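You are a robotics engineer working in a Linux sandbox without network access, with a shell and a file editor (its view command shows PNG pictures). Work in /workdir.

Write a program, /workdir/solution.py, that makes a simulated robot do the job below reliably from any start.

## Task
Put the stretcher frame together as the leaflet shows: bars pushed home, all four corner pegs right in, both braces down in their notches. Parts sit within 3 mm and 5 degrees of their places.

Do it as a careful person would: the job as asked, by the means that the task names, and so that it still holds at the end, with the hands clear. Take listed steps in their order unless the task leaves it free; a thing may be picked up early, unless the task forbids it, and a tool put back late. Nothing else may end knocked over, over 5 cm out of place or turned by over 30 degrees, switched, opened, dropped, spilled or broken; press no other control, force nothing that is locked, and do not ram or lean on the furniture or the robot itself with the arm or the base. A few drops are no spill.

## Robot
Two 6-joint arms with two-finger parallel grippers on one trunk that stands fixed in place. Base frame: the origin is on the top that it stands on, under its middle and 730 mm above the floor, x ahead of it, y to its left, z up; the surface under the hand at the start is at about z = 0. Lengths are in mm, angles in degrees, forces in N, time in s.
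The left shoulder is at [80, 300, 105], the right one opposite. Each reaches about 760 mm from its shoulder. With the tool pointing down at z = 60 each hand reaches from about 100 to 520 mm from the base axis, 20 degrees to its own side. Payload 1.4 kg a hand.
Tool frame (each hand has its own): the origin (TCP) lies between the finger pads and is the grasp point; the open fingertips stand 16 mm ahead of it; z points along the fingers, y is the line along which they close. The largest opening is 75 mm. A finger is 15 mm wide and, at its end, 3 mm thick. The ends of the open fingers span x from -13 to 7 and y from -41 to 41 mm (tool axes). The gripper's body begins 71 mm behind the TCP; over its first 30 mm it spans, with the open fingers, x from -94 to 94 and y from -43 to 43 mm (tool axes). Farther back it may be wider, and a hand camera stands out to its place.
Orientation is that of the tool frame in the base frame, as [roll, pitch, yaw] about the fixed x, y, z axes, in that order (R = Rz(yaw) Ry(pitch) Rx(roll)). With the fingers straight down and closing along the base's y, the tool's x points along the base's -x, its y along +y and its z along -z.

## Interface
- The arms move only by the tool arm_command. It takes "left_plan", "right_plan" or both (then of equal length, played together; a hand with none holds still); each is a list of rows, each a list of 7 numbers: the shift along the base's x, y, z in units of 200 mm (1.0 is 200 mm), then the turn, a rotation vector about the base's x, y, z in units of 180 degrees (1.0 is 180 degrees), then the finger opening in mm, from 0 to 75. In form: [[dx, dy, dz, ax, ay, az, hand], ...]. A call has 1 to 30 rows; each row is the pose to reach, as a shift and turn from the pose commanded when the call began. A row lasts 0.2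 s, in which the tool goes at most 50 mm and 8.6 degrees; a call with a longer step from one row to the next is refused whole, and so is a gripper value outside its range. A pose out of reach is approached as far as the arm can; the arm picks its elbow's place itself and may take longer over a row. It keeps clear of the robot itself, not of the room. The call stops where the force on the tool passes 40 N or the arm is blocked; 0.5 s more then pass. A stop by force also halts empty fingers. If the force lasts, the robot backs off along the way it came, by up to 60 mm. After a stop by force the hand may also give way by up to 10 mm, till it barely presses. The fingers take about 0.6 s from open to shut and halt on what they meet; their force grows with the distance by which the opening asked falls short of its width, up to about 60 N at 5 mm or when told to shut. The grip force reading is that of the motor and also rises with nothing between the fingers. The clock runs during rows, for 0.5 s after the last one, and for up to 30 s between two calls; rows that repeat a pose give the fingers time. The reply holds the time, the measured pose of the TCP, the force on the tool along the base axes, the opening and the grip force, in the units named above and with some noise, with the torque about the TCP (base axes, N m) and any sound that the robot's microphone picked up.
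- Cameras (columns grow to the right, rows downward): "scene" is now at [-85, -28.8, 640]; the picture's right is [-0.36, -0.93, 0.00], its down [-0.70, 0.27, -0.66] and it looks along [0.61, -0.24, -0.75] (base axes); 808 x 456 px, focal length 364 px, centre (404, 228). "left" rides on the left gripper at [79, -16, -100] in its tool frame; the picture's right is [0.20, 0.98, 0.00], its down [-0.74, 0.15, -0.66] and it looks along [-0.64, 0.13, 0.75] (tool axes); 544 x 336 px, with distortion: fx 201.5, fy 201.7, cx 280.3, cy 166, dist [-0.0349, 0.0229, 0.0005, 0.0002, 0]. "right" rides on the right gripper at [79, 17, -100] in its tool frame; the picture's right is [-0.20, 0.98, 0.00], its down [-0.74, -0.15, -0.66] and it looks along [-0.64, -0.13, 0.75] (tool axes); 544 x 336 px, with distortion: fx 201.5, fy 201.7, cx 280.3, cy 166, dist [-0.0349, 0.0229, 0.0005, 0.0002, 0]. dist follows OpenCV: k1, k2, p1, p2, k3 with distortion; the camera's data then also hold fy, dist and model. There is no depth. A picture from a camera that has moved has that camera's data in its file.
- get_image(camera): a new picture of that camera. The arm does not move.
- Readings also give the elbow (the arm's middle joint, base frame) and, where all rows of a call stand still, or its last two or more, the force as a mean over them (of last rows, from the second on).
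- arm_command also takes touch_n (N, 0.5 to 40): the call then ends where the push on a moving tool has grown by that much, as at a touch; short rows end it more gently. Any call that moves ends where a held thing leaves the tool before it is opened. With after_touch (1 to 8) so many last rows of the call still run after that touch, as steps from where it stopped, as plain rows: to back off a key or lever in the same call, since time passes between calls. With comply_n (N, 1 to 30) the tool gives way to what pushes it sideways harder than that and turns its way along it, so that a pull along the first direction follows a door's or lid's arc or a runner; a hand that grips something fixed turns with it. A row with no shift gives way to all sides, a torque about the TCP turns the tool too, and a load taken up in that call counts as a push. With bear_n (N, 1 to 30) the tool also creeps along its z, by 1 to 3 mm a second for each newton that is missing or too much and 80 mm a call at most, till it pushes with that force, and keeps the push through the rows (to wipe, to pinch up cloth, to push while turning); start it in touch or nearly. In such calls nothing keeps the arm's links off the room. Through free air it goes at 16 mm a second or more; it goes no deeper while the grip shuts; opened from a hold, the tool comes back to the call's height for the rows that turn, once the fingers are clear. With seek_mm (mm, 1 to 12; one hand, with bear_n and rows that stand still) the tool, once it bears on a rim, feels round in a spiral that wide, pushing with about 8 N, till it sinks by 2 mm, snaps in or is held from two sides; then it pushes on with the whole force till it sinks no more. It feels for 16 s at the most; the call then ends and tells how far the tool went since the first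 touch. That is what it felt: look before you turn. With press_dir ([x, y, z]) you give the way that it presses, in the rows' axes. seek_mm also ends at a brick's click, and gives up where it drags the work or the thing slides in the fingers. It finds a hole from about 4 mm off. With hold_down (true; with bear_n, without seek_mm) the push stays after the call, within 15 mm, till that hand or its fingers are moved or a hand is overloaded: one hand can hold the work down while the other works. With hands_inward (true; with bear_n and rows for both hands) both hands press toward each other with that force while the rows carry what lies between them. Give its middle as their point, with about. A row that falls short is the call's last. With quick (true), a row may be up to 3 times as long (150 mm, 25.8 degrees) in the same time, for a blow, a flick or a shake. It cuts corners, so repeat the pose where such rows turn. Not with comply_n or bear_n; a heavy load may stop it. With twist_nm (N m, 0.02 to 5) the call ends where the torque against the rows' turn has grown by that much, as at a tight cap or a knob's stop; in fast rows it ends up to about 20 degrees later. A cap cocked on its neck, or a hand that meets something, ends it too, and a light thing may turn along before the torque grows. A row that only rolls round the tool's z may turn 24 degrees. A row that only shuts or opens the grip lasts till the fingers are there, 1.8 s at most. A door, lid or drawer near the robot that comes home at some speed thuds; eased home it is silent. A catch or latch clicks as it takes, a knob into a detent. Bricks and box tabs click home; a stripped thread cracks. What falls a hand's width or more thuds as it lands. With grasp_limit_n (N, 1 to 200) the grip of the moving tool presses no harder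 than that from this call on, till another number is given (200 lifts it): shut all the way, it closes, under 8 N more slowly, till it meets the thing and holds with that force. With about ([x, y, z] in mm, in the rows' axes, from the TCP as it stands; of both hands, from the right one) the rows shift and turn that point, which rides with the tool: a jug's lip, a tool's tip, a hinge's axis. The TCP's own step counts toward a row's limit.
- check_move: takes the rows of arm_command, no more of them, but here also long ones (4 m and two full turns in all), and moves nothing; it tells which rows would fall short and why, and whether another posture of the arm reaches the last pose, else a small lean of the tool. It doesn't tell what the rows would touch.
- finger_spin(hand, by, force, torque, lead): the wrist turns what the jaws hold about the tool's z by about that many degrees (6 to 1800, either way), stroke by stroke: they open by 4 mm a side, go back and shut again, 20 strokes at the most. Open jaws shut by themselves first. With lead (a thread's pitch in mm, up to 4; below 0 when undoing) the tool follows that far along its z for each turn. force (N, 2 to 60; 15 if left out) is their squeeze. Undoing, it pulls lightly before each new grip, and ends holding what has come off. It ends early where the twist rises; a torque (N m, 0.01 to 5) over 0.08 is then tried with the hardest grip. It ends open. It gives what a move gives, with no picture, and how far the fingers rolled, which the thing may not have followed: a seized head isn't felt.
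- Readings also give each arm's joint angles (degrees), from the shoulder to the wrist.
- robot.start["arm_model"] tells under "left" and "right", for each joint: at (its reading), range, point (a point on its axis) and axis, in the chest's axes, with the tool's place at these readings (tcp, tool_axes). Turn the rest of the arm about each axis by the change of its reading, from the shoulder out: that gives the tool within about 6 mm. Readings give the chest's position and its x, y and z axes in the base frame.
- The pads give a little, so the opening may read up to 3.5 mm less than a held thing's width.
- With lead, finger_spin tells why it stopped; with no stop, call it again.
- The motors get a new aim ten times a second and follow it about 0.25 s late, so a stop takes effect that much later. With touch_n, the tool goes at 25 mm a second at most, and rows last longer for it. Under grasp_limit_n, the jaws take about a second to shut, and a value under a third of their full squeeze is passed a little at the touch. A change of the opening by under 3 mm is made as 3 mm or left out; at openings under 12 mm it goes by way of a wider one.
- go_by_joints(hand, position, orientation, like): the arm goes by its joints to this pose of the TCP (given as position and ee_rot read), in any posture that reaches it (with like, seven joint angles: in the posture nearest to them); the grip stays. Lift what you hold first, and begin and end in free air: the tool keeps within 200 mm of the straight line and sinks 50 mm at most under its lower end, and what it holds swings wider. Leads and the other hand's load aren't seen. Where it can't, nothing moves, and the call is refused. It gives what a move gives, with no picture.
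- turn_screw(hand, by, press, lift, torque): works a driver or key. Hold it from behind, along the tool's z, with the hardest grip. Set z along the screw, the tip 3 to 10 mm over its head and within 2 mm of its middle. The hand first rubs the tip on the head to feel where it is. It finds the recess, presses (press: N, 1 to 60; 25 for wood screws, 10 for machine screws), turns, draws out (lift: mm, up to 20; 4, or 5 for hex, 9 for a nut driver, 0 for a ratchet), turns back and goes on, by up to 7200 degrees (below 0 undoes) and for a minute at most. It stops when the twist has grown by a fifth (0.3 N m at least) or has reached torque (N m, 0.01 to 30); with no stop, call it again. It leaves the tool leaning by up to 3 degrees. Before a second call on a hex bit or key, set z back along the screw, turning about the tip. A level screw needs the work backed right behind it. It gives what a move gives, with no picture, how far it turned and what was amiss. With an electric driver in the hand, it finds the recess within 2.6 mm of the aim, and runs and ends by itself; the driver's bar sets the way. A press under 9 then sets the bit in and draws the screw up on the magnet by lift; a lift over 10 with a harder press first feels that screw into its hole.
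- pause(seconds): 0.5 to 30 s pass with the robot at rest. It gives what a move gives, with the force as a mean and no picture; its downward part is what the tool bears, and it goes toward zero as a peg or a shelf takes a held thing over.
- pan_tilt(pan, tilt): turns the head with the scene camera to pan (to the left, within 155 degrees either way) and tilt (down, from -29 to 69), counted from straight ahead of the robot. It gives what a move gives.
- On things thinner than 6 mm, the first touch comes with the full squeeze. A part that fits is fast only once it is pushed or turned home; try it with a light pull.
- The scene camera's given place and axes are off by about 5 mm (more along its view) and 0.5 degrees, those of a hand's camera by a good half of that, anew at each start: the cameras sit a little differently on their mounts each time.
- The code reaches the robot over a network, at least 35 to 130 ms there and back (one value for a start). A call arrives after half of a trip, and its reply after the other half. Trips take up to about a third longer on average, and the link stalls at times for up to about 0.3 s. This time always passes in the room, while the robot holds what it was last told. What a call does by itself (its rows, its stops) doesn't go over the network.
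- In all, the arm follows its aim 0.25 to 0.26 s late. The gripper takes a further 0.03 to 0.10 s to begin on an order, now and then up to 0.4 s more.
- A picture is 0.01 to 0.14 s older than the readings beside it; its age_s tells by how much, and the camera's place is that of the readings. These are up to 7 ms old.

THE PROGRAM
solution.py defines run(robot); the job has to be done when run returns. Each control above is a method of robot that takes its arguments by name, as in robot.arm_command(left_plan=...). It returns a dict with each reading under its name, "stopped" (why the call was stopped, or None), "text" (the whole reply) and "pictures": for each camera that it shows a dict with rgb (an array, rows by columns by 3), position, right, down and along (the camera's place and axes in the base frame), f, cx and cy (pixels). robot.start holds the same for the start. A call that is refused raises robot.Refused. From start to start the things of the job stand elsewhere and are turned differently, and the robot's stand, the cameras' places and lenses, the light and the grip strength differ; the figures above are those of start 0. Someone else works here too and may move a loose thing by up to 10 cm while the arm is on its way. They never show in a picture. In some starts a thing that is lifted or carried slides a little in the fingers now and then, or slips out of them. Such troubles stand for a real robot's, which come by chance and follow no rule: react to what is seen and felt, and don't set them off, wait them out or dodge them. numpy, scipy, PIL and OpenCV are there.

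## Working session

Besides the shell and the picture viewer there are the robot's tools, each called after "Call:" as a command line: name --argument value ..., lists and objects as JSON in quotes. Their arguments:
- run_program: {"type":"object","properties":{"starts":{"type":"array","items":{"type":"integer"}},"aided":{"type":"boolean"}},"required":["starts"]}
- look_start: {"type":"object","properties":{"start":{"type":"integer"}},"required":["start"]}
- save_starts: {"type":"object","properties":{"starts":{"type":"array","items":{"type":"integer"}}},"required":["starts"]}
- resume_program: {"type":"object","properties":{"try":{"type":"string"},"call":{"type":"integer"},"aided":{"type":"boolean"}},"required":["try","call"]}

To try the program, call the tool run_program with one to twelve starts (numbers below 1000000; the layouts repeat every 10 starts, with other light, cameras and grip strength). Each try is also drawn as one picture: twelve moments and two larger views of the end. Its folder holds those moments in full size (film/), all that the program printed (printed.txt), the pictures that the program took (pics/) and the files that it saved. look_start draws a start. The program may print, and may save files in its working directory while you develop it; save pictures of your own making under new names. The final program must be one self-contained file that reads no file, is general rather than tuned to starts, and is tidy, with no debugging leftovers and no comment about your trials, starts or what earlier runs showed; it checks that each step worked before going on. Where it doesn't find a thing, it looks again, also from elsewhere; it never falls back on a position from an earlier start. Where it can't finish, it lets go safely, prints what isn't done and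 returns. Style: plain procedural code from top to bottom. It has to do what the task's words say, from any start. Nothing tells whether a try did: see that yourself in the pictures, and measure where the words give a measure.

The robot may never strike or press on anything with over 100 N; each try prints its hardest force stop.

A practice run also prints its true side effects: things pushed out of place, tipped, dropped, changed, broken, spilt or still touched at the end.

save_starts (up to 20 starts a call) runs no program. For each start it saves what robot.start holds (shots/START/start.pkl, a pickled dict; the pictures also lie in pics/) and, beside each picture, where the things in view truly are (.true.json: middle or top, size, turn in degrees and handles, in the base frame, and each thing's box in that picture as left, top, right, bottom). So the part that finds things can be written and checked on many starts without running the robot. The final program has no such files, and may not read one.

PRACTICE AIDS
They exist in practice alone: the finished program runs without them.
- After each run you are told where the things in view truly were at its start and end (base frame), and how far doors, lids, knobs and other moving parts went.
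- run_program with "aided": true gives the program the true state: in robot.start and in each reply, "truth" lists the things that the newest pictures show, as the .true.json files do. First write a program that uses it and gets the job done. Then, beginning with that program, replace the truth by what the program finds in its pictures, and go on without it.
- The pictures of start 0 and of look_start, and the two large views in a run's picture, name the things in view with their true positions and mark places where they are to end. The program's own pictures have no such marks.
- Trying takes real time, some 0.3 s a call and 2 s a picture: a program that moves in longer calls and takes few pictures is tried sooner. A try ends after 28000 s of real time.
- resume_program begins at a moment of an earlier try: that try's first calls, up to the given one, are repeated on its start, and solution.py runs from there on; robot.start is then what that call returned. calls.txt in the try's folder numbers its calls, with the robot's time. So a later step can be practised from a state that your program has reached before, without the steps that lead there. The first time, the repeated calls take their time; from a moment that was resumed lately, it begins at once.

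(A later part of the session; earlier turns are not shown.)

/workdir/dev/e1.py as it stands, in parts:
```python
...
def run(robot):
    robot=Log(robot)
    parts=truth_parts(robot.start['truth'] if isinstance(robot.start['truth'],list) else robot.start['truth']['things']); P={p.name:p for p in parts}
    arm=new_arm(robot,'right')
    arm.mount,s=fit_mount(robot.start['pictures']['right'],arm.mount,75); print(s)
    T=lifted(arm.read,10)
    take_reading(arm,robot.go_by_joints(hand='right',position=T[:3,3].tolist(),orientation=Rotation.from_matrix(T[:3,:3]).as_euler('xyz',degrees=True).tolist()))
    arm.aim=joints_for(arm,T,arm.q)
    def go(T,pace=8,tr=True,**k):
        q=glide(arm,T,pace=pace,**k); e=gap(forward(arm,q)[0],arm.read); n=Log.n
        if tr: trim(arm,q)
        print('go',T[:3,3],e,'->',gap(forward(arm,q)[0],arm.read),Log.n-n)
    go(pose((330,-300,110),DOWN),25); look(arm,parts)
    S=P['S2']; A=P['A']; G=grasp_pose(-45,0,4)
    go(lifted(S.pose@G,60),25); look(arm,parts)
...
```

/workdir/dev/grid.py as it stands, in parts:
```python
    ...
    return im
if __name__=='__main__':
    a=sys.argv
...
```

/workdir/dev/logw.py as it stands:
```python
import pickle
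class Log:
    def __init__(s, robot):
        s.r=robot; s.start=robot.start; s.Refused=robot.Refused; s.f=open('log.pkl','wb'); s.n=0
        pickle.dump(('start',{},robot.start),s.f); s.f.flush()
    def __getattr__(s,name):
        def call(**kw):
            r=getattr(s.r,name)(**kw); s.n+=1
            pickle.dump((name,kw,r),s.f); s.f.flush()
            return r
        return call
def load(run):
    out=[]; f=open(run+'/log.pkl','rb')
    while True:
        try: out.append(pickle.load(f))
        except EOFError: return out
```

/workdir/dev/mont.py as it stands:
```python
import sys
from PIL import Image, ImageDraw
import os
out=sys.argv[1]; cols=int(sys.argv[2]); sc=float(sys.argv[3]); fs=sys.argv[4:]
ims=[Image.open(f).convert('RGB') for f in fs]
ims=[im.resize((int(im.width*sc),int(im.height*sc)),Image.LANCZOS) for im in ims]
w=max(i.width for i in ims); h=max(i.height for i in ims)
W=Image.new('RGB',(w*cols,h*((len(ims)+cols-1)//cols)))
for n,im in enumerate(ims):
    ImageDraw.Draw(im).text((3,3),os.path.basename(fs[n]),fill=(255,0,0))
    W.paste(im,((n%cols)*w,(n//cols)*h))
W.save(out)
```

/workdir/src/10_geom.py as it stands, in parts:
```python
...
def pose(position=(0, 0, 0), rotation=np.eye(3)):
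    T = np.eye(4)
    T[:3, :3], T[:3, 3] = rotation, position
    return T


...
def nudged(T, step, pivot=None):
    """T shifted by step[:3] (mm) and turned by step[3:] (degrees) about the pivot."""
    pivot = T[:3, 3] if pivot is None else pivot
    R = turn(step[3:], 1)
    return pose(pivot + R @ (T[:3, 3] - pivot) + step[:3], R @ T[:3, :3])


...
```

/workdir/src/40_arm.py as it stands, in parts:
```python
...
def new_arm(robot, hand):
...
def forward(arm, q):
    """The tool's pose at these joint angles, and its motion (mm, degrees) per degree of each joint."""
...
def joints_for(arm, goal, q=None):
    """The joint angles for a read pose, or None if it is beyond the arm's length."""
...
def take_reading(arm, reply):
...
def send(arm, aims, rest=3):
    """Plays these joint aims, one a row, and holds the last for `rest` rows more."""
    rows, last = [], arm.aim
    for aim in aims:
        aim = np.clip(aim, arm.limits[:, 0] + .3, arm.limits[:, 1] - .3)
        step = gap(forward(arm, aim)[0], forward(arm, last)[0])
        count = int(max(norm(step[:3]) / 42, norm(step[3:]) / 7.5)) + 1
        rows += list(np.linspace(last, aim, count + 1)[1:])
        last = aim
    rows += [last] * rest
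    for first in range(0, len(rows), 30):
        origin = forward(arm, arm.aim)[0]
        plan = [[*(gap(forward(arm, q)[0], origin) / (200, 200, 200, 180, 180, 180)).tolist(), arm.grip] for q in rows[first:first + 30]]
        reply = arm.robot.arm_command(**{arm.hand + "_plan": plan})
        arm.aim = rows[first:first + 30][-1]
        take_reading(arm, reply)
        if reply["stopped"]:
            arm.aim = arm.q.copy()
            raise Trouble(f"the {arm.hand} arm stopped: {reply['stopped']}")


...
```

```bash
cd /workdir && grep -a rel runs/010_start0/printed.txt | cut -c1-100; ls runs/010_start0/ov
```

```text
   rel [47.1  2.  35.   0.3 -0.1  0.1] A [ 249.8 -306.4   12.2   90.1] F [6.3 3.7 0.2] [-0.3 -1.5  0
   rel [47.7 -2.2  5.6 -0.6  0.3 -0.4] A [ 250.  -306.4   12.2   90.3] F [ 0.4 -0.9 -2.1] [ 0.1 -1.1
   rel [41.9  2.5  2.6  0.3 -0.6  0.4] A [ 250.  -306.3   12.2   90.2] F [0.9 2.  5.1] [-0.4  1.2  1
   rel [41.9  3.   2.3  0.3 -0.7 -0. ] A [ 250.  -306.6   12.2   90.2] F [3.2 1.  6. ] [-0.4  1.3  1
   rel [39.   2.1  2.9  0.5 -1.4 -0.5] A [ 249.9 -306.6   12.2   90.2] F [7.4 1.7 2.4] [ 0.2 -1.   1
   rel [27.1  0.3  2.2  0.1 -0.2  0.1] A [ 249.8 -306.7   12.2   90.2] F [4.7 1.2 0.5] [ 0.3 -1.   1
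   rel [25.9 -2.1 -0.3 -0.1 -0.  -1.1] A [ 249.8 -306.4   12.2   90.2] F [ 0.8 -0.6 -3.4] [ 0.2 -1.4
   rel [25.9 -1.9 -0.3 -0.1 -0.  -1.1] A [ 249.8 -306.4   12.2   90.2] F [-6.8 -2.7 -2.2] [ 0.2  1. 
   rel [28.3 -3.9 -0.3 -0.1 -0.  -1.2] A [ 249.8 -306.4   12.2   90.2] F [ 0.5 -1.3 11.4] [ 0.3  2. 
   rel [30.9 -4.1 -0.3 -0.1 -0.  -1.6] A [ 249.8 -306.4   12.2   90.2] F [5.9 1.7 0.7] [ 0.4 -1.5  0
   rel [30.2 -6.3 -0.4 -0.1 -0.  -2. ] A [ 250.1 -304.3   12.2   90.3] F [6.8 1.8 0.7] [ 0.3 -1.6  1
   rel [30.4 -7.3 -0.4 -0.1  0.  -2. ] A [ 250.1 -300.6   12.2   90.4] F [7.9 0.6 0.5] [ 0.3 -1.6  0
   rel [32.1 -8.3 -0.5 -0.1  0.  -1.9] A [ 250.3 -298.7   12.2   90.5] F [ 7.2  1.8 -0.6] [ 0.3 -1.6
   rel [33.2  6.6 -0.3 -0.1 -0.1 -0.6] A [ 248.2 -310.8   12.2   89.2] F [ 6.1  1.9 -0.5] [ 0.2 -1.6
   rel [34.4  6.9 -0.3 -0.1 -0.1 -1.1] A [ 249.3 -310.8   12.2   90.2] F [6.6 3.8 0. ] [-0.4 -1.6  1
   rel [37.5  3.9 -0.2 -0.1 -0.1 -1.1] A [ 249.5 -310.9   12.2   90.1] F [6.7 1.3 0.6] [ 0.3 -1.5  0
   rel [35.7  1.5 -0.2 -0.1 -0.1 -0.9] A [ 249.4 -311.    12.2   90.2] F [ 6.8  1.9 -0.2] [ 0.4 -1.9
   rel [34.5 -0.6 -0.2 -0.1 -0.1 -1.2] A [ 249.5 -310.3   12.2   90.1] F [8.2 1.4 0.1] [ 0.4 -1.7  1
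   rel [32.  -6.6 -0.3 -0.1 -0.1 -2. ] A [ 249.7 -306.4   12.2   90.2] F [ 7.   0.8 -0.4] [ 0.3 -1.7
   rel [31.4 -3.4 -0.3 -0.1 -0.1 -4.2] A [ 249.5 -306.6   12.2   90.2] F [ 0.8 -0.8 -3.2] [ 0.2 -1.3
   rel [30.5 -5.4 -0.2 -0.1 -0.1 -3.2] A [ 250.1 -306.1   12.2   90.2] F [4.5 1.  0.3] [ 0.2 -1.2  0
0008.jpg
0015.jpg
0022.jpg
0029.jpg
0031.jpg
0038.jpg
0045.jpg
0052.jpg
0059.jpg
0061.jpg
0063.jpg
0065.jpg
0073.jpg
0081.jpg
0088.jpg
0090.jpg
0092.jpg
0094.jpg
0096.jpg
0098.jpg
0100.jpg
0102.jpg
0104.jpg
0106.jpg
0108.jpg
0115.jpg
0122.jpg
```

```bash
cd /workdir && sed -n '/\[45\]/,/\[92\]/p' runs/010_start0/printed.txt | cut -c1-170; python3 dev/mont.py tmp/m.png 3 0.6 runs/010_start0/ov/00{59,61,63,65,73,81,88,90}.jpg runs/010_start0/ov/0122.jpg
```

```text
  [45] look r [-0.   0.9 -1.1 -0.2 -0.3  0.2] A:80/0.5 B:14/0.6 S1:65/1.0 S2:158/0.0 lb:165/1.0 holder:18/0.9
   rel [47.1  2.  35.   0.3 -0.1  0.1] A [ 249.8 -306.4   12.2   90.1] F [6.3 3.7 0.2] [-0.3 -1.5  0.5 -1.  -0.7 -0.7] []
go [ 355.9 -172.3   32.3] [  0.3  -1.4 -25.5  -0.7   1.   -0.3] -> [-1.   0.1 -0.1  0.6 -0.2 -0.1] 5
  [52] look r [ 0.5 -2.2 -0.1 -0.1  0.1 -0.3] A:62/1.0 S1:56/1.0 S2:160/0.0 lb:109/0.9
   rel [47.7 -2.2  5.6 -0.6  0.3 -0.4] A [ 250.  -306.4   12.2   90.3] F [ 0.4 -0.9 -2.1] [ 0.1 -1.1 -0.5 -0.6 -1.2 -0.7] []
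go [ 351.6 -171.9   27.4] [-1.7  1.5 -1.1  0.2  0.6  0.2] -> [ 0.1  0.1 -0.5 -0.2  0.5  0. ] 5
  [59] look r [-0.1  1.1  0.6  0.  -0.1  0.4] A:88/1.0 S1:44/0.9 S2:160/0.0 lb:126/1.0
   rel [41.9  2.5  2.6  0.3 -0.6  0.4] A [ 250.  -306.3   12.2   90.2] F [0.9 2.  5.1] [-0.4  1.2  1.  -0.4 -0.6 -0.7] []
go [ 347.7 -172.    26.4] [-3.1 -1.2 -1.8 -0.3  0.5  0.2] -> [-3.1 -1.2 -1.8 -0.3  0.5  0.2] 0
  [61] look r [ 0.8  0.4 -0.1 -0.  -0.2  0.1] A:92/1.0 S1:45/1.0 S2:160/0.0 lb:126/1.0
   rel [41.9  3.   2.3  0.3 -0.7 -0. ] A [ 250.  -306.6   12.2   90.2] F [3.2 1.  6. ] [-0.4  1.3  1.4  0.8 -0.6  0.5] []
go [ 341.9 -172.3   26.4] [-6.5 -2.9 -2.5 -0.6  1.5  0.2] -> [-6.5 -2.9 -2.5 -0.6  1.5  0.2] 0
  [63] look r [ 0.2 -1.6 -0.7 -0.   0.1 -0.3] A:48/1.0 S1:51/1.0 S2:160/0.0 lb:124/0.9
   rel [39.   2.1  2.9  0.5 -1.4 -0.5] A [ 249.9 -306.6   12.2   90.2] F [7.4 1.7 2.4] [ 0.2 -1.   1.5  0.  -0.6  0.4] []
go [ 335.9 -172.4   26.4] [-0.4 -0.1 -1.8 -0.   0.2  0. ] -> [-0.4 -0.1 -1.8 -0.   0.2  0. ] 0
  [65] look r [ 0.4 -0.7  0.1  0.1 -0.  -0. ] A:58/1.0 S1:58/1.0 S2:112/0.0 lb:123/1.0
   rel [27.1  0.3  2.2  0.1 -0.2  0.1] A [ 249.8 -306.7   12.2   90.2] F [4.7 1.2 0.5] [ 0.3 -1.   1.1  0.5 -0.7  0.6] []
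go [ 336.  -171.4   68.4] [ 0.   1.4 -0.7  0.1 -0.2  0.2] -> [ 0.4  0.2  0.9  0.3 -0.5 -0. ] 5
  [73] look r [-0.3  0.1  0.5  0.2  0.1  0.1] A:86/1.0 B:40/0.7 S1:90/1.0 S2:199/0.1 sb:20/1.0 lb:171/1.0 holder:35/1.0
   rel [25.9 -2.1 -0.3 -0.1 -0.  -1.1] A [ 249.8 -306.4   12.2   90.2] F [ 0.8 -0.6 -3.4] [ 0.2 -1.4 -0.7  0.5  0.6  0.6] []
go [ 377.3 -176.1   57. ] [ 1.1 -0.1 -0.   0.  -0.2  0.3] -> [ 0.1 -0.3 -0.9  0.  -0.4 -0.1] 5
  [81] look r [ 0.8 -0.7 -0.   0.2 -0.1 -0.1] S1:51/1.0 S2:139/0.0 lb:150/0.9
   rel [25.9 -1.9 -0.3 -0.1 -0.  -1.1] A [ 249.8 -306.4   12.2   90.2] F [-6.8 -2.7 -2.2] [ 0.2  1.  -0.6  0.1  0.9 -0.7] []
go [ 375.3 -175.9   40.2] [ 1.   0.9 -2.8  0.1 -0.5  0.2] -> [ 1.2  0.1 -1.6  0.3 -0.   0. ] 5
  [88] look r [-0.2 -0.5  0.4 -0.2  0.   0.1] S1:45/1.0 S2:104/0.0 lb:122/0.9
   rel [28.3 -3.9 -0.3 -0.1 -0.  -1.2] A [ 249.8 -306.4   12.2   90.2] F [ 0.5 -1.3 11.4] [ 0.3  2.   2.  -4.3 -0.7  0.5] []
go [ 367.5 -174.1   40.5] [ 1.2  2.1  2.3  0.3 -0.5 -0. ] -> [ 1.2  2.1  2.3  0.3 -0.5 -0. ] 0
  [90] look r [ 0.1 -0.4 -0.9 -0.1  0.2 -0.1] S1:42/1.0 S2:96/0.1 lb:118/0.9
   rel [30.9 -4.1 -0.3 -0.1 -0.  -1.6] A [ 249.8 -306.4   12.2   90.2] F [5.9 1.7 0.7] [ 0.4 -1.5  0.9 -0.9 -0.9 -0.7] []
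go [ 363.5 -174.1   40.5] [ 1.8  1.1  2.6  0.4 -0.7  0.1] -> [ 1.8  1.1  2.6  0.4 -0.7  0.1] 0
  [92] look r [ 0.1 -0.3  0.3 -0.   0.2  0.1] A:29/1.0 S1:44/1.0 S2:144/0.0 lb:124/0.9
```

View /workdir/tmp/m.png

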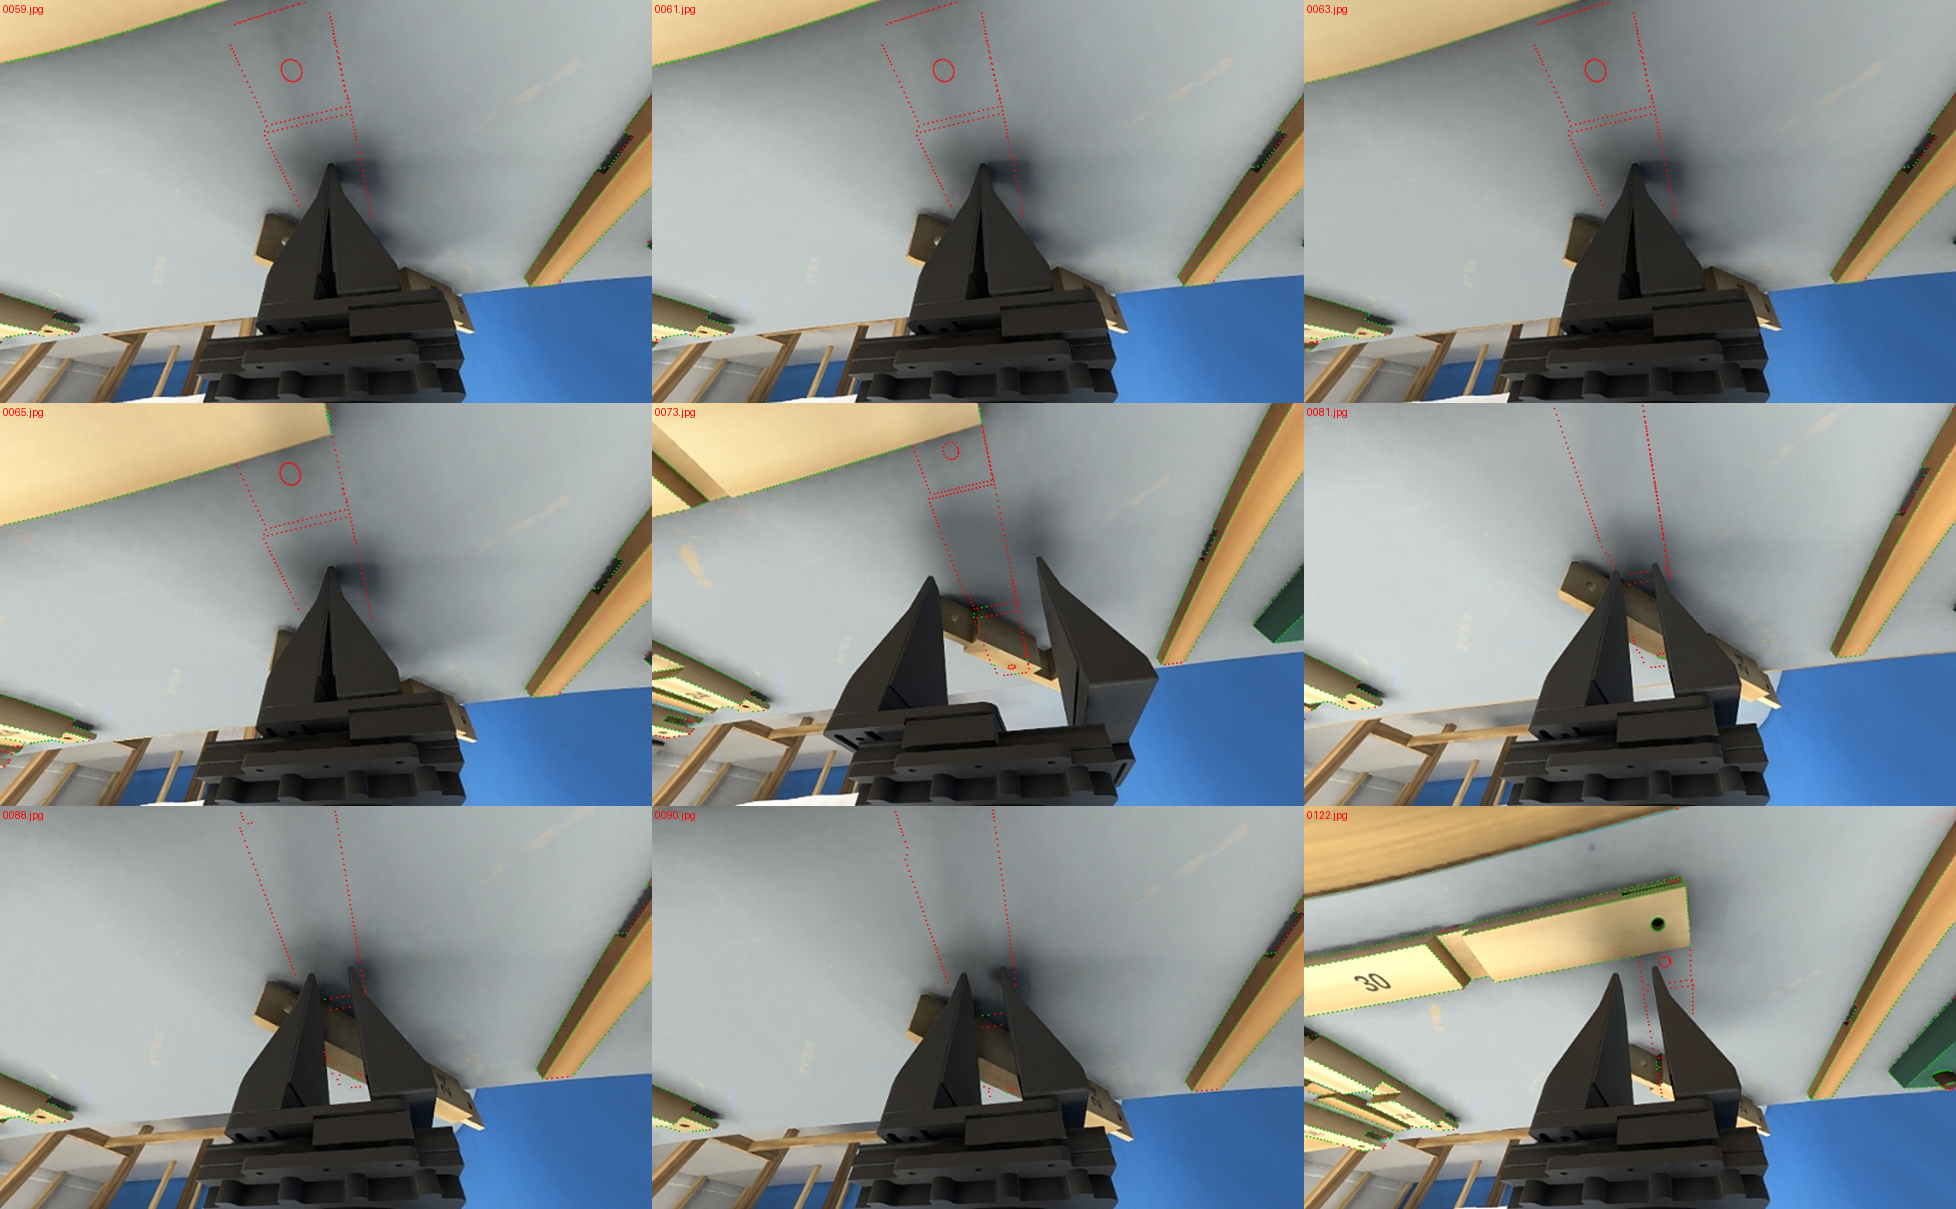

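```bash
cd /workdir && cat > dev/t9.py <<'E'
from dv import *
L=load(sys.argv[1])
for i in range(int(sys.argv[2]),int(sys.argv[3])):
    n,kw,r=L[i]
    if n=='get_image': print(i,'img'); continue
    print(i,r['time'],r['right_position'],r['right_opening'],r['right_grip_force'],r['right_ft_force'],r['stopped'],len(kw.get('right_plan',[])),[k for k in r if not k.startswith(('left','right','chest','head'))])
    if len(sys.argv)>4: print(r['text'][:300])
E
cd dev && python3 t9.py ../runs/010_start0 29 47; python3 t9.py ../runs/010_start0 39 41 1; cd ..; python3 dev/mont.py tmp/m.png 3 0.6 runs/010_start0/ov/00{31,38,45}.jpg
```

```text
29 img
30 47.1 [327.7, -83.9, 27.6] 0.0 43.8 [-1.0, -0.6, 14.7] None 5 ['stopped', 'text', 'time', 'truth', 'pictures']
31 img
32 49.9 [327.8, -86.8, 61.1] 0.0 43.8 [-0.2, 1.5, -3.8] None 10 ['stopped', 'text', 'time', 'truth', 'pictures']
33 51.4 [328.3, -84.4, 62.7] 0.0 44.1 [0.8, 0.6, -3.6] None 5 ['stopped', 'text', 'time', 'truth', 'pictures']
34 53.0 [328.1, -84.1, 63.2] 0.0 44.1 [1.0, 0.6, -4.5] None 5 ['stopped', 'text', 'time', 'truth', 'pictures']
35 54.5 [328.1, -84.9, 64.0] 0.0 44.2 [-0.1, -1.5, -3.2] None 5 ['stopped', 'text', 'time', 'truth', 'pictures']
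36 56.1 [327.9, -84.6, 64.2] 0.0 43.8 [0.3, -0.3, -2.8] None 5 ['stopped', 'text', 'time', 'truth', 'pictures']
37 57.6 [327.8, -84.9, 64.5] 0.0 44.0 [0.0, -0.4, -3.2] None 5 ['stopped', 'text', 'time', 'truth', 'pictures']
38 img
39 61.7 [356.0, -174.1, 60.3] 0.0 43.9 [6.5, 3.7, 2.9] None 16 ['stopped', 'text', 'time', 'truth', 'pictures']
40 63.2 [356.7, -175.0, 60.4] 0.0 44.1 [7.0, 4.0, 0.8] None 5 ['stopped', 'text', 'time', 'truth', 'pictures']
41 64.8 [356.9, -174.1, 60.5] 0.0 43.8 [5.9, 3.8, 0.1] None 5 ['stopped', 'text', 'time', 'truth', 'pictures']
42 66.3 [356.9, -174.2, 60.5] 0.0 44.0 [4.3, 2.5, -1.0] None 5 ['stopped', 'text', 'time', 'truth', 'pictures']
43 67.9 [357.7, -173.8, 61.4] 0.0 44.0 [6.0, 2.9, 0.8] None 5 ['stopped', 'text', 'time', 'truth', 'pictures']
44 69.4 [357.7, -173.9, 61.4] 0.0 44.0 [6.3, 3.7, 0.2] None 5 ['stopped', 'text', 'time', 'truth', 'pictures']
45 img
46 71.8 [356.6, -172.6, 57.4] 0.0 43.6 [2.2, 1.0, 20.3] None 8 ['stopped', 'text', 'time', 'truth', 'pictures']
39 61.7 [356.0, -174.1, 60.3] 0.0 43.9 [6.5, 3.7, 2.9] None 16 ['stopped', 'text', 'time', 'truth', 'pictures']
time: 61.7
left_position: [398.4, 292.9, 113.6]
left_ee_rot: [-179.2, -0.4, -179.7]
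left_ft_force: [-0.4, -0.5, -0.2]
left_mean force: [-0.08, 0.05, -0.27]
left_moment: [-0.01, 0.03, 0.01]
left_opening: 75.0
left_grip_force: 0.0
left_joint angles: [0.7, 25.1, 0.0, 76.6, 78.7, 89.2, 1.0]
left_elbow: 
40 63.2 [356.7, -175.0, 60.4] 0.0 44.1 [7.0, 4.0, 0.8] None 5 ['stopped', 'text', 'time', 'truth', 'pictures']
time: 63.2
left_position: [398.4, 292.9, 113.6]
left_ee_rot: [-179.2, -0.4, -179.7]
left_ft_force: [0.4, 0.1, -0.3]
left_mean force: [0.03, -0.13, -0.13]
left_moment: [-0.03, -0.02, 0.03]
left_opening: 75.0
left_grip_force: 0.1
left_joint angles: [0.7, 25.1, 0.0, 76.6, 78.7, 89.2, 1.0]
left_elbow: [
```

View /workdir/tmp/m.png

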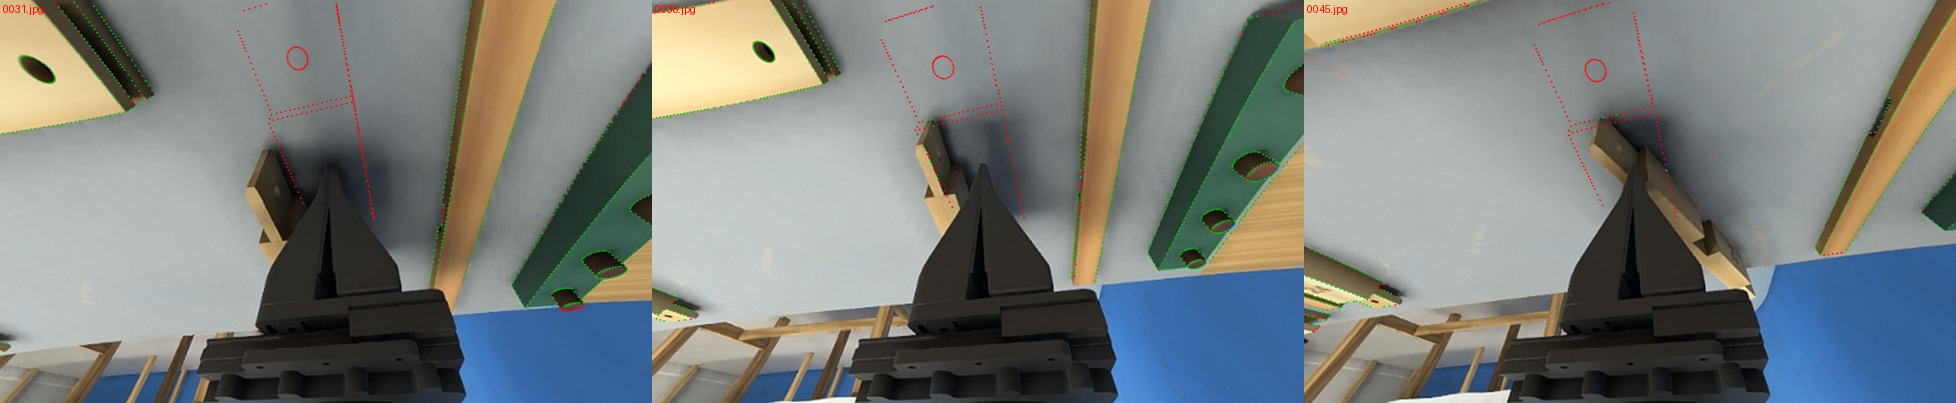

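```bash
cd /workdir/dev && python3 t9.py ../runs/010_start0 1 31 | cut -c1-100; cd ..; head -12 runs/010_start0/printed.txt | cut -c1-200; python3 dev/mont.py tmp/m.png 2 0.8 runs/010_start0/ov/00{08,15,22,29}.jpg
```

```text
1 0.8 [187.4, -630.5, 122.2] 75.0 0.1 [-1.8, 3.8, -2.9] None 0 ['stopped', 'text', 'time', 'truth', 
2 5.2 [328.6, -295.7, 107.7] 75.0 0.0 [-6.2, -0.8, -2.8] None 19 ['stopped', 'text', 'time', 'truth'
3 6.8 [331.3, -299.1, 110.7] 75.0 0.1 [-3.7, 1.4, -1.7] None 5 ['stopped', 'text', 'time', 'truth', 
4 8.3 [331.3, -300.8, 111.0] 75.0 0.0 [-3.7, 0.5, -2.0] None 5 ['stopped', 'text', 'time', 'truth', 
5 9.9 [329.4, -300.5, 111.4] 75.0 0.0 [-4.8, -1.8, -2.5] None 5 ['stopped', 'text', 'time', 'truth',
6 11.4 [330.7, -299.5, 110.5] 75.0 0.1 [-4.4, -1.2, -1.5] None 5 ['stopped', 'text', 'time', 'truth'
7 13.0 [332.0, -299.9, 110.7] 75.0 0.1 [-3.5, -1.5, -1.7] None 5 ['stopped', 'text', 'time', 'truth'
8 img
9 16.4 [309.0, -80.6, 94.6] 75.0 0.0 [-5.1, -4.7, -1.6] None 13 ['stopped', 'text', 'time', 'truth',
10 18.0 [311.4, -82.7, 92.3] 75.0 0.1 [-5.5, -3.9, -2.8] None 5 ['stopped', 'text', 'time', 'truth',
11 19.6 [311.8, -83.5, 92.5] 75.0 0.2 [-6.8, -3.8, -1.4] None 5 ['stopped', 'text', 'time', 'truth',
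12 21.1 [311.8, -83.0, 92.6] 75.0 0.0 [-5.5, -3.4, -1.8] None 5 ['stopped', 'text', 'time', 'truth',
13 22.7 [312.0, -83.0, 92.6] 75.0 0.1 [-2.9, -1.0, -1.5] None 5 ['stopped', 'text', 'time', 'truth',
14 24.2 [312.1, -83.0, 92.6] 75.0 0.1 [-3.5, -1.9, -1.1] None 5 ['stopped', 'text', 'time', 'truth',
15 img
16 26.9 [320.6, -86.0, 56.4] 75.0 0.1 [-0.8, 1.0, 3.4] None 9 ['stopped', 'text', 'time', 'truth', '
17 28.4 [320.7, -84.7, 56.0] 75.0 0.0 [-1.1, -0.4, 1.8] None 5 ['stopped', 'text', 'time', 'truth', 
18 30.0 [321.3, -85.2, 56.3] 75.0 0.0 [2.0, 2.2, 0.3] None 5 ['stopped', 'text', 'time', 'truth', 'p
19 31.5 [321.1, -84.7, 56.4] 75.0 0.0 [3.8, 3.9, 0.7] None 5 ['stopped', 'text', 'time', 'truth', 'p
20 33.1 [321.1, -84.8, 56.4] 75.0 0.1 [3.8, 3.1, 0.2] None 5 ['stopped', 'text', 'time', 'truth', 'p
21 34.7 [321.1, -85.0, 56.5] 75.0 0.0 [4.1, 4.1, 1.3] None 5 ['stopped', 'text', 'time', 'truth', 'p
22 img
23 37.1 [316.6, -85.1, 38.0] 75.0 0.1 [-0.2, -0.4, 6.9] None 8 ['stopped', 'text', 'time', 'truth', 
24 38.6 [317.8, -86.3, 37.8] 75.0 0.1 [-3.9, -1.6, 9.0] None 5 ['stopped', 'text', 'time', 'truth', 
25 40.2 [318.0, -86.4, 37.5] 75.0 0.0 [-5.2, -1.6, 11.6] None 5 ['stopped', 'text', 'time', 'truth',
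26 41.7 [318.2, -86.6, 37.3] 75.0 0.0 [-6.5, -2.4, 14.3] None 5 ['stopped', 'text', 'time', 'truth',
27 43.3 [318.6, -86.6, 37.1] 75.0 0.0 [-4.5, -0.9, 17.0] None 5 ['stopped', 'text', 'time', 'truth',
28 44.9 [318.7, -86.2, 36.7] 75.0 0.0 [-1.4, 0.4, 21.2] None 5 ['stopped', 'text', 'time', 'truth', 
29 img
30 47.1 [327.7, -83.9, 27.6] 0.0 43.8 [-1.0, -0.6, 14.7] None 5 ['stopped', 'text', 'time', 'truth',
0.9915611814345991
go [ 330. -300.  110.] [ 1.4 -4.3  2.3 -0.5 -0.5 -0.2] -> [-2.  -0.1 -0.7  0.2 -0.4  0.1] 5
  [8] look r [ 1.   0.2  0.7 -0.1 -0.8 -7.4] A:130/1.0 B:138/1.0 S1:147/1.0 S2:123/1.0 sb:130/1.0
go [320.1 -81.5  91.7] [ 2.3 -2.4 -2.  -0.3 -0.3 -0.3] -> [-0.8 -0.  -0.   0.2 -0.5  0. ] 5
  [15] look r [-10.4   1.4   0.4  -0.5  -0.5   0.2] board:46/1.0 A:214/1.0 S1:44/1.0 S2:240/1.0 lb:113/1.0 p1:35/1.0 p2:40/1.0 p3:47/1.0 holder:161/1.0
go [320.  -81.7  56.7] [0.6 1.4 0.8 0.3 0.  0.1] -> [ 0.1  0.4  0.7 -0.3  0.1  0.1] 5
  [22] look r [-0.7 -0.2  0.  -0.1  0.2  0. ] A:185/1.0 S1:19/1.0 S2:233/0.0 lb:116/1.0 p0:12/1.0 p1:40/1.0 p2:49/1.0 p3:13/1.0 holder:111/0.9
go [320.  -81.7  31.7] [ 5.2  0.9 -5.8  0.5 -0.7  0.2] -> [ 3.1  2.  -4.5  0.7 -0.8  0.1] 5
  [29] look r [-1.1 -0.3  1.7  0.2  0.2  0. ] A:183/1.0 S1:12/0.9 S2:222/0.0 lb:122/1.0 p0:29/0.6 p1:47/1.0 p2:37/1.0 holder:104/0.9
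[ 3.9  2.2 -6.   0.6 -0.9  0.1]
  [31] look r [ 0.7 -1.1 -0.2  0.   0.1 -0.2] A:173/1.0 S2:211/0.0 lb:181/1.0 p0:39/0.7 p1:46/1.0 p2:13/1.0 holder:116/0.9
0.0 [-5.8  0.5  3.2 -0.2  0.6  0.9]
```

View /workdir/tmp/m.png

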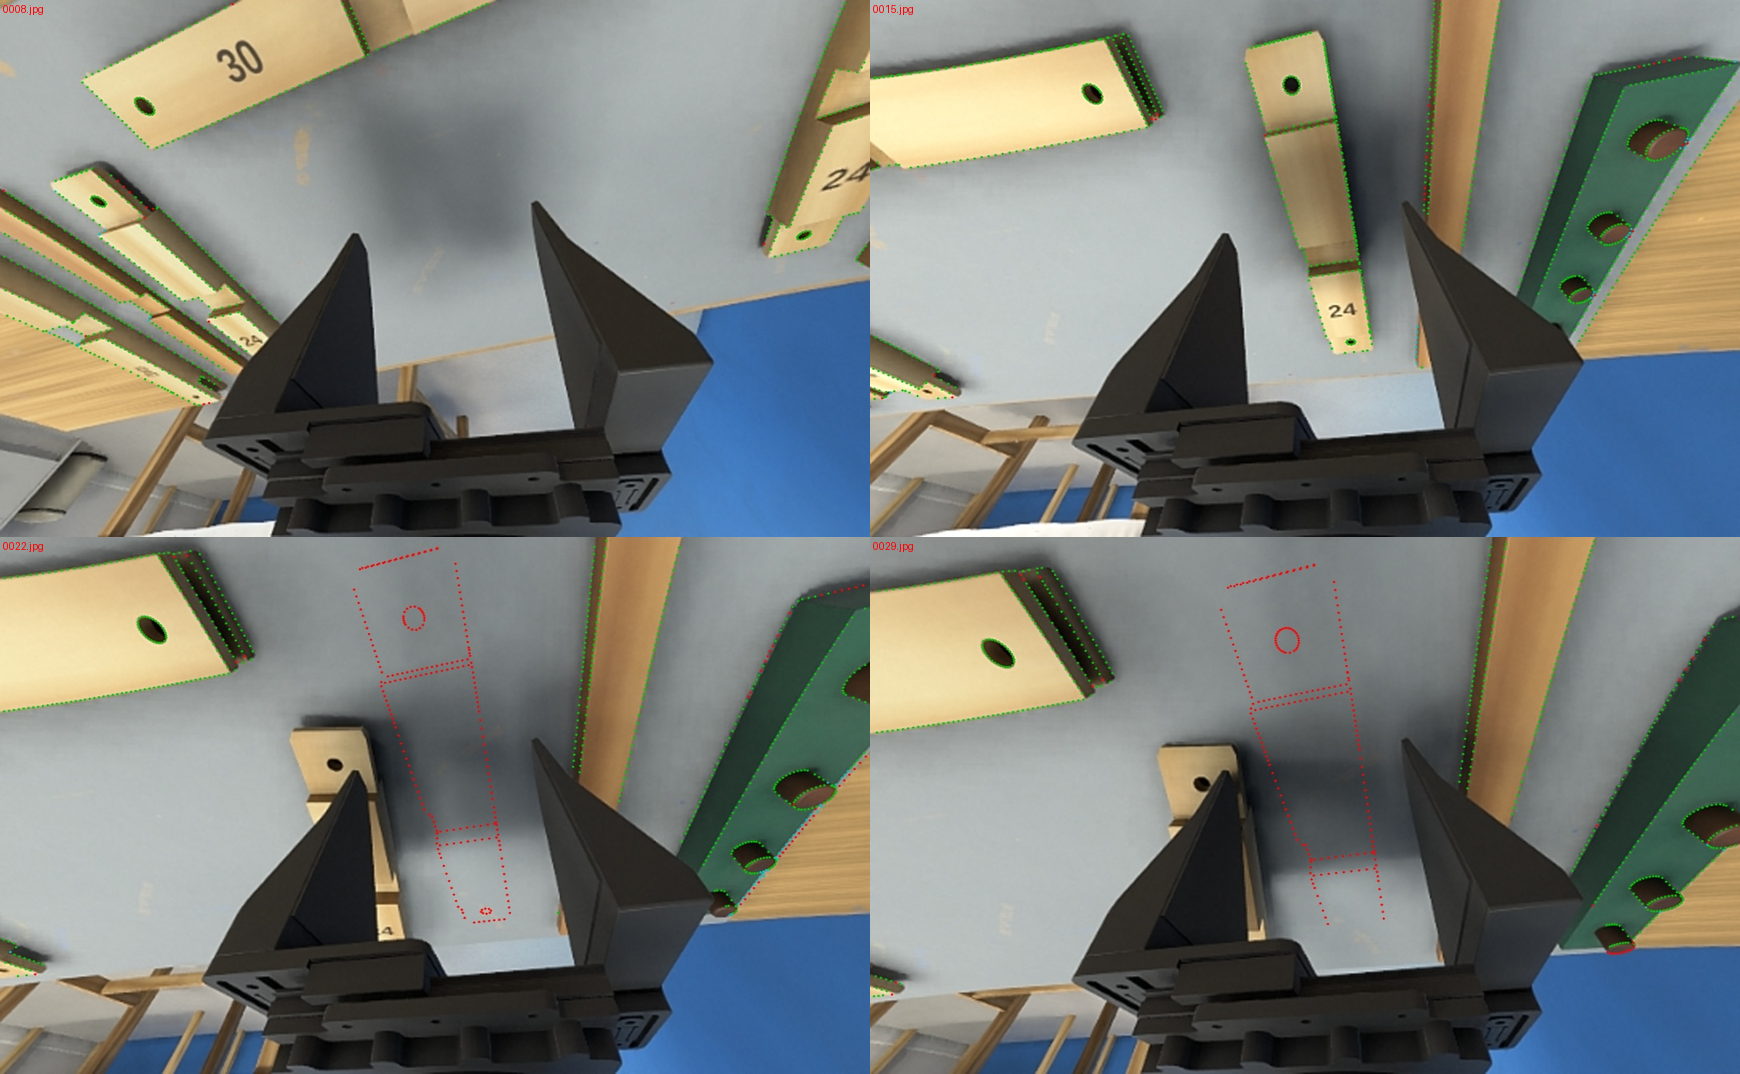

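```bash
cd /workdir/dev && cat > t10.py <<'E'
from dv import *
def replay(run):
    L=load(run); R=SimpleNamespace(start=L[0][2]); arm=new_arm(R,'right'); out=[]
    for i,(n,kw,r) in enumerate(L[1:],1):
        if n=='go_by_joints':
            take_reading(arm,r); arm.aim=joints_for(arm,pose(kw['position'],Rotation.from_euler('xyz',kw['orientation'],degrees=True).as_matrix()),arm.q)
        if n=='arm_command' and 'right_plan' in kw:
            a0,q0=arm.aim.copy(),arm.q.copy()
            arm.aim=joints_for(arm,nudged(forward(arm,arm.aim)[0],np.array(kw['right_plan'][-1][:6])*(200,200,200,180,180,180)),arm.aim)
            take_reading(arm,r); out.append((i,len(kw['right_plan']),a0,q0,arm.aim.copy(),arm.q.copy(),r))
    return out
if __name__=='__main__':
  for i,n,a0,q0,a,q,r in replay(sys.argv[1])[:int(sys.argv[2])]:
    f=lambda v:' '.join('%5.2f'%x if abs(x)<9.9 else '%5.0f'%x for x in v)
    print('%3d %2d'%(i,n),'da',f(a-a0),'| dq',f(q-q0),'| lag',f(a-q))
E
python3 t10.py ../runs/009_start0 48
```

```text
  2 19 da    63   -12    20 -6.46 -1.11    62 | dq    63   -13    20 -6.17 -0.87    61 | lag -0.01  0.87 -1.19  0.72 -0.25  0.64
  3  5 da -1.02  0.00 -0.47  0.15  1.39 -1.48 | dq -0.53  0.39 -0.99  0.30  0.30 -0.03 | lag -0.49  0.48 -0.67  0.57  0.84 -0.81
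  4  5 da -0.00  0.00 -0.00  0.33  0.24 -0.11 | dq -0.23  0.04 -0.09  0.05  0.00 -0.13 | lag -0.26  0.44 -0.58  0.84  1.08 -0.79
  5  5 da -0.00  0.00 -0.00  0.36  0.00 -0.00 | dq  0.01 -0.05  0.03  0.51  0.40  0.01 | lag -0.27  0.49 -0.61  0.69  0.68 -0.80
  6  5 da  0.00 -0.00 -0.00 -1.59 -1.79 -0.13 | dq -0.05  0.01  0.01 -0.23 -0.30 -0.05 | lag -0.22  0.47 -0.63 -0.68 -0.81 -0.87
  7  5 da  0.00 -0.00 -0.00  0.00 -0.24 -0.11 | dq -0.01 -0.03  0.01 -0.27 -0.40 -0.41 | lag -0.22  0.51 -0.64 -0.41 -0.66 -0.57
  9 13 da    38    13   -12  0.61  1.63    30 | dq    37    12   -12 -0.04  0.09    28 | lag  0.25  1.13 -0.63  0.24  0.88  0.88
 10  5 da -0.00  0.37  0.00 -1.18  0.35  0.18 | dq  0.00  0.60 -0.28 -0.22  0.40  0.10 | lag  0.25  0.90 -0.35 -0.72  0.83  0.96
 11  5 da  0.00  0.00 -0.00  1.55 -0.00  0.10 | dq  0.04  0.07 -0.18  0.38  0.08  0.34 | lag  0.20  0.83 -0.17  0.46  0.76  0.72
 12  5 da -0.00  0.00 -0.00  0.00 -0.00 -1.65 | dq -0.02 -0.01  0.08  0.16 -0.00 -0.13 | lag  0.23  0.84 -0.25  0.30  0.76 -0.81
 13  5 da -0.00  0.00  0.00 -1.19  0.00 -0.08 | dq  0.03  0.02 -0.02 -0.22  0.01 -0.06 | lag  0.19  0.82 -0.23 -0.67  0.75 -0.83
 14  5 da -0.00  0.00 -0.00  0.00  0.00 -0.07 | dq  0.00 -0.02  0.01 -0.08  0.05 -0.10 | lag  0.19  0.84 -0.24 -0.59  0.71 -0.80
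 16  9 da -1.84  2.61  6.09 -7.68 -2.09 -1.33 | dq -1.15  2.28  5.06 -7.39 -0.52 -1.55 | lag -0.50  1.18  0.79 -0.89 -0.86 -0.58
 17  5 da  0.00 -0.00  0.00 -0.25 -0.21  1.45 | dq -0.04  0.12  0.12 -0.33 -0.40  0.16 | lag -0.46  1.06  0.67 -0.80 -0.67  0.70
 18  5 da  0.00 -2.30 -0.00  0.00  1.44 -0.00 | dq -0.02 -0.14  0.09 -0.09  0.18 -0.02 | lag -0.44 -1.11  0.58 -0.71  0.59  0.72
 19  5 da -0.00 -0.20  0.00 -0.00 -0.00  0.09 | dq -0.04 -0.07  0.04 -0.06  0.04  0.06 | lag -0.40 -1.23  0.53 -0.65  0.55  0.75
 20  5 da -0.00 -0.14 -0.00  0.00 -1.39  0.00 | dq -0.03 -0.02  0.02 -0.00 -0.22 -0.03 | lag -0.36 -1.35  0.51 -0.65 -0.62  0.79
 21  5 da  0.00 -0.14  0.00 -0.00 -0.00 -0.00 | dq -0.02 -0.00 -0.04  0.04  0.00 -0.02 | lag -0.34 -1.49  0.56 -0.69 -0.62  0.81
 23  7 da -0.30  4.01  3.84 -4.89  1.48  0.15 | dq -0.12  1.42  3.60 -4.89  0.27  0.38 | lag -0.52  1.10  0.79 -0.70  0.59  0.58
 24  5 da -0.00  0.00  0.00  0.00 -1.46 -1.43 | dq -0.06 -0.02  0.35 -0.24 -0.27 -0.16 | lag -0.46  1.12  0.44 -0.45 -0.61 -0.68
 25  5 da  0.00 -2.45 -0.00  0.00  0.00  0.00 | dq -0.06 -0.06 -0.05  0.02  0.04  0.04 | lag -0.40 -1.26  0.49 -0.47 -0.65 -0.72
 26  5 da  0.00 -0.24  0.00 -0.00 -0.16 -0.11 | dq -0.00 -0.01 -0.01  0.02  0.00 -0.10 | lag -0.40 -1.50  0.49 -0.49 -0.82 -0.73
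 27  5 da  0.00 -0.23  0.00  0.00 -0.17 -0.00 | dq -0.07 -0.21  0.17 -0.10 -0.27 -0.07 | lag -0.33 -1.51  0.32 -0.40 -0.72 -0.66
 28  5 da  0.00 -0.00 -0.00 -0.16  0.00 -0.00 | dq -0.02  0.02 -0.06  0.04  0.00 -0.22 | lag -0.30 -1.53  0.38 -0.59 -0.72 -0.44
 30  5 da  0.00  0.00  0.00  0.00  0.00  0.00 | dq -0.03 -0.02 -0.02 -0.01 -0.09  0.07 | lag -0.27 -1.51  0.40 -0.58 -0.63 -0.50
 32  9 da -0.00 -1.32 -6.98  8.62 -0.00 -0.00 | dq -0.05 -1.13 -5.56  7.36  0.00 -0.05 | lag -0.22 -1.70 -1.03  0.68 -0.63 -0.45
 33  5 da  0.00 -0.62 -0.00  0.00 -0.09  0.00 | dq -0.01 -0.51  0.03  0.03 -0.00 -0.01 | lag -0.22 -1.81 -1.06  0.65 -0.72 -0.45
 34  5 da  0.00 -0.00 -0.16  0.00 -0.11 -0.00 | dq  0.00  0.03 -0.25  0.17 -0.09  0.01 | lag -0.22 -1.84 -0.98  0.48 -0.74 -0.45
 36 16 da   -15 -2.57  6.48 -2.55  2.03   -13 | dq   -15 -2.65  4.80 -1.60  0.47   -13 | lag -0.17 -1.76  0.70 -0.47  0.82 -0.48
 37  5 da  0.79 -0.59 -0.00  1.20  0.00  1.38 | dq  0.34 -0.74  0.19  0.26  0.07  0.24 | lag  0.29 -1.61  0.51  0.46  0.76  0.66
 38  5 da  0.00  0.00  0.00 -1.44 -0.00  0.00 | dq -0.02 -0.26  0.13 -0.35  0.12  0.08 | lag  0.31 -1.35  0.38 -0.63  0.64  0.58
 39  5 da -0.00  0.00 -0.00  0.00 -1.46  0.00 | dq  0.09  0.03  0.10 -0.18 -0.19  0.19 | lag  0.22 -1.37  0.28 -0.45 -0.63  0.39
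 40  5 da -0.00  0.00 -0.00  0.00  1.42 -1.16 | dq -0.14 -0.00  0.03  0.00  0.10 -0.34 | lag  0.36 -1.37  0.25 -0.45  0.69 -0.43
 41  5 da -0.00  0.00 -0.00  0.00 -1.54  0.00 | dq  0.10 -0.11  0.15 -0.09 -0.19 -0.00 | lag  0.26 -1.26  0.10 -0.36 -0.66 -0.42
 43  8 da  0.36  4.39  4.75 -6.00  1.55  1.38 | dq  0.10  2.11  4.55 -5.99  0.25  0.19 | lag  0.53  1.02  0.30 -0.37  0.65  0.76
 44  5 da  0.23 -2.76 -0.00 -0.08 -0.00  0.00 | dq  0.24 -0.24  0.02 -0.20 -0.00  0.04 | lag  0.52 -1.50  0.27 -0.26  0.65  0.72
 45  5 da -0.00 -0.28  0.00 -0.00 -0.00 -0.00 | dq  0.25 -0.10  0.07  0.03  0.00 -0.05 | lag  0.27 -1.69  0.21 -0.29  0.65  0.77
 46  5 da -0.89 -0.24 -0.00  0.00 -0.00 -0.00 | dq -0.38 -0.25 -0.04  0.10  0.05  0.02 | lag -0.24 -1.68  0.25 -0.38  0.61  0.75
 47  5 da -0.00  0.00 -0.00  0.00 -1.52  0.00 | dq  0.09 -0.09  0.11 -0.17 -0.17  0.29 | lag -0.33 -1.59  0.14 -0.22 -0.74  0.46
 48  5 da -0.00 -0.00  0.00  0.00 -0.00 -1.35 | dq -0.09 -0.04  0.00  0.01 -0.10 -0.09 | lag -0.23 -1.55  0.14 -0.22 -0.65 -0.80
 50  5 da  0.70  2.76  1.75 -1.29  1.57  1.67 | dq  0.32  0.16  1.50 -0.88  0.22  0.12 | lag  0.15  1.04  0.39 -0.63  0.70  0.76
 51  5 da -0.00 -2.55 -0.00 -0.22  0.26  0.09 | dq  0.04 -0.11  0.02 -0.06  0.24  0.04 | lag  0.11 -1.40  0.37 -0.79  0.72  0.81
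 52  5 da -0.00 -0.18 -0.00 -0.19  0.08  0.00 | dq -0.08  0.00 -0.02 -0.10 -0.07  0.02 | lag  0.19 -1.58  0.39 -0.88  0.87  0.79
 53  5 da -0.00 -0.17  0.00 -0.00 -0.00 -0.00 | dq -0.00 -0.10  0.10 -0.10  0.02 -0.00 | lag  0.19 -1.64  0.29 -0.79  0.85  0.79
 54  5 da -0.00 -0.14  0.00 -0.00 -0.00 -0.00 | dq  0.10 -0.39 -0.04 -0.25  0.17  0.00 | lag  0.09 -1.39  0.33 -0.53  0.68  0.79
 55  5 da  0.00 -0.00  0.27  0.00  0.00  0.09 | dq -0.08 -0.06  0.08 -0.05 -0.10  0.02 | lag  0.17 -1.34  0.51 -0.48  0.77  0.86
 57  6 da  0.00  2.89  0.00  1.69 -1.86 -1.60 | dq  0.06  0.70 -0.22  1.00 -0.27 -0.14 | lag  0.11  0.85  0.73  0.20 -0.82 -0.60
 59  6 da  0.46 -3.25  1.22 -1.56 -0.13  1.59 | dq  0.29 -0.56  0.63 -0.37  0.06  0.50 | lag  0.28 -1.84  1.31 -0.99 -1.01  0.49
```

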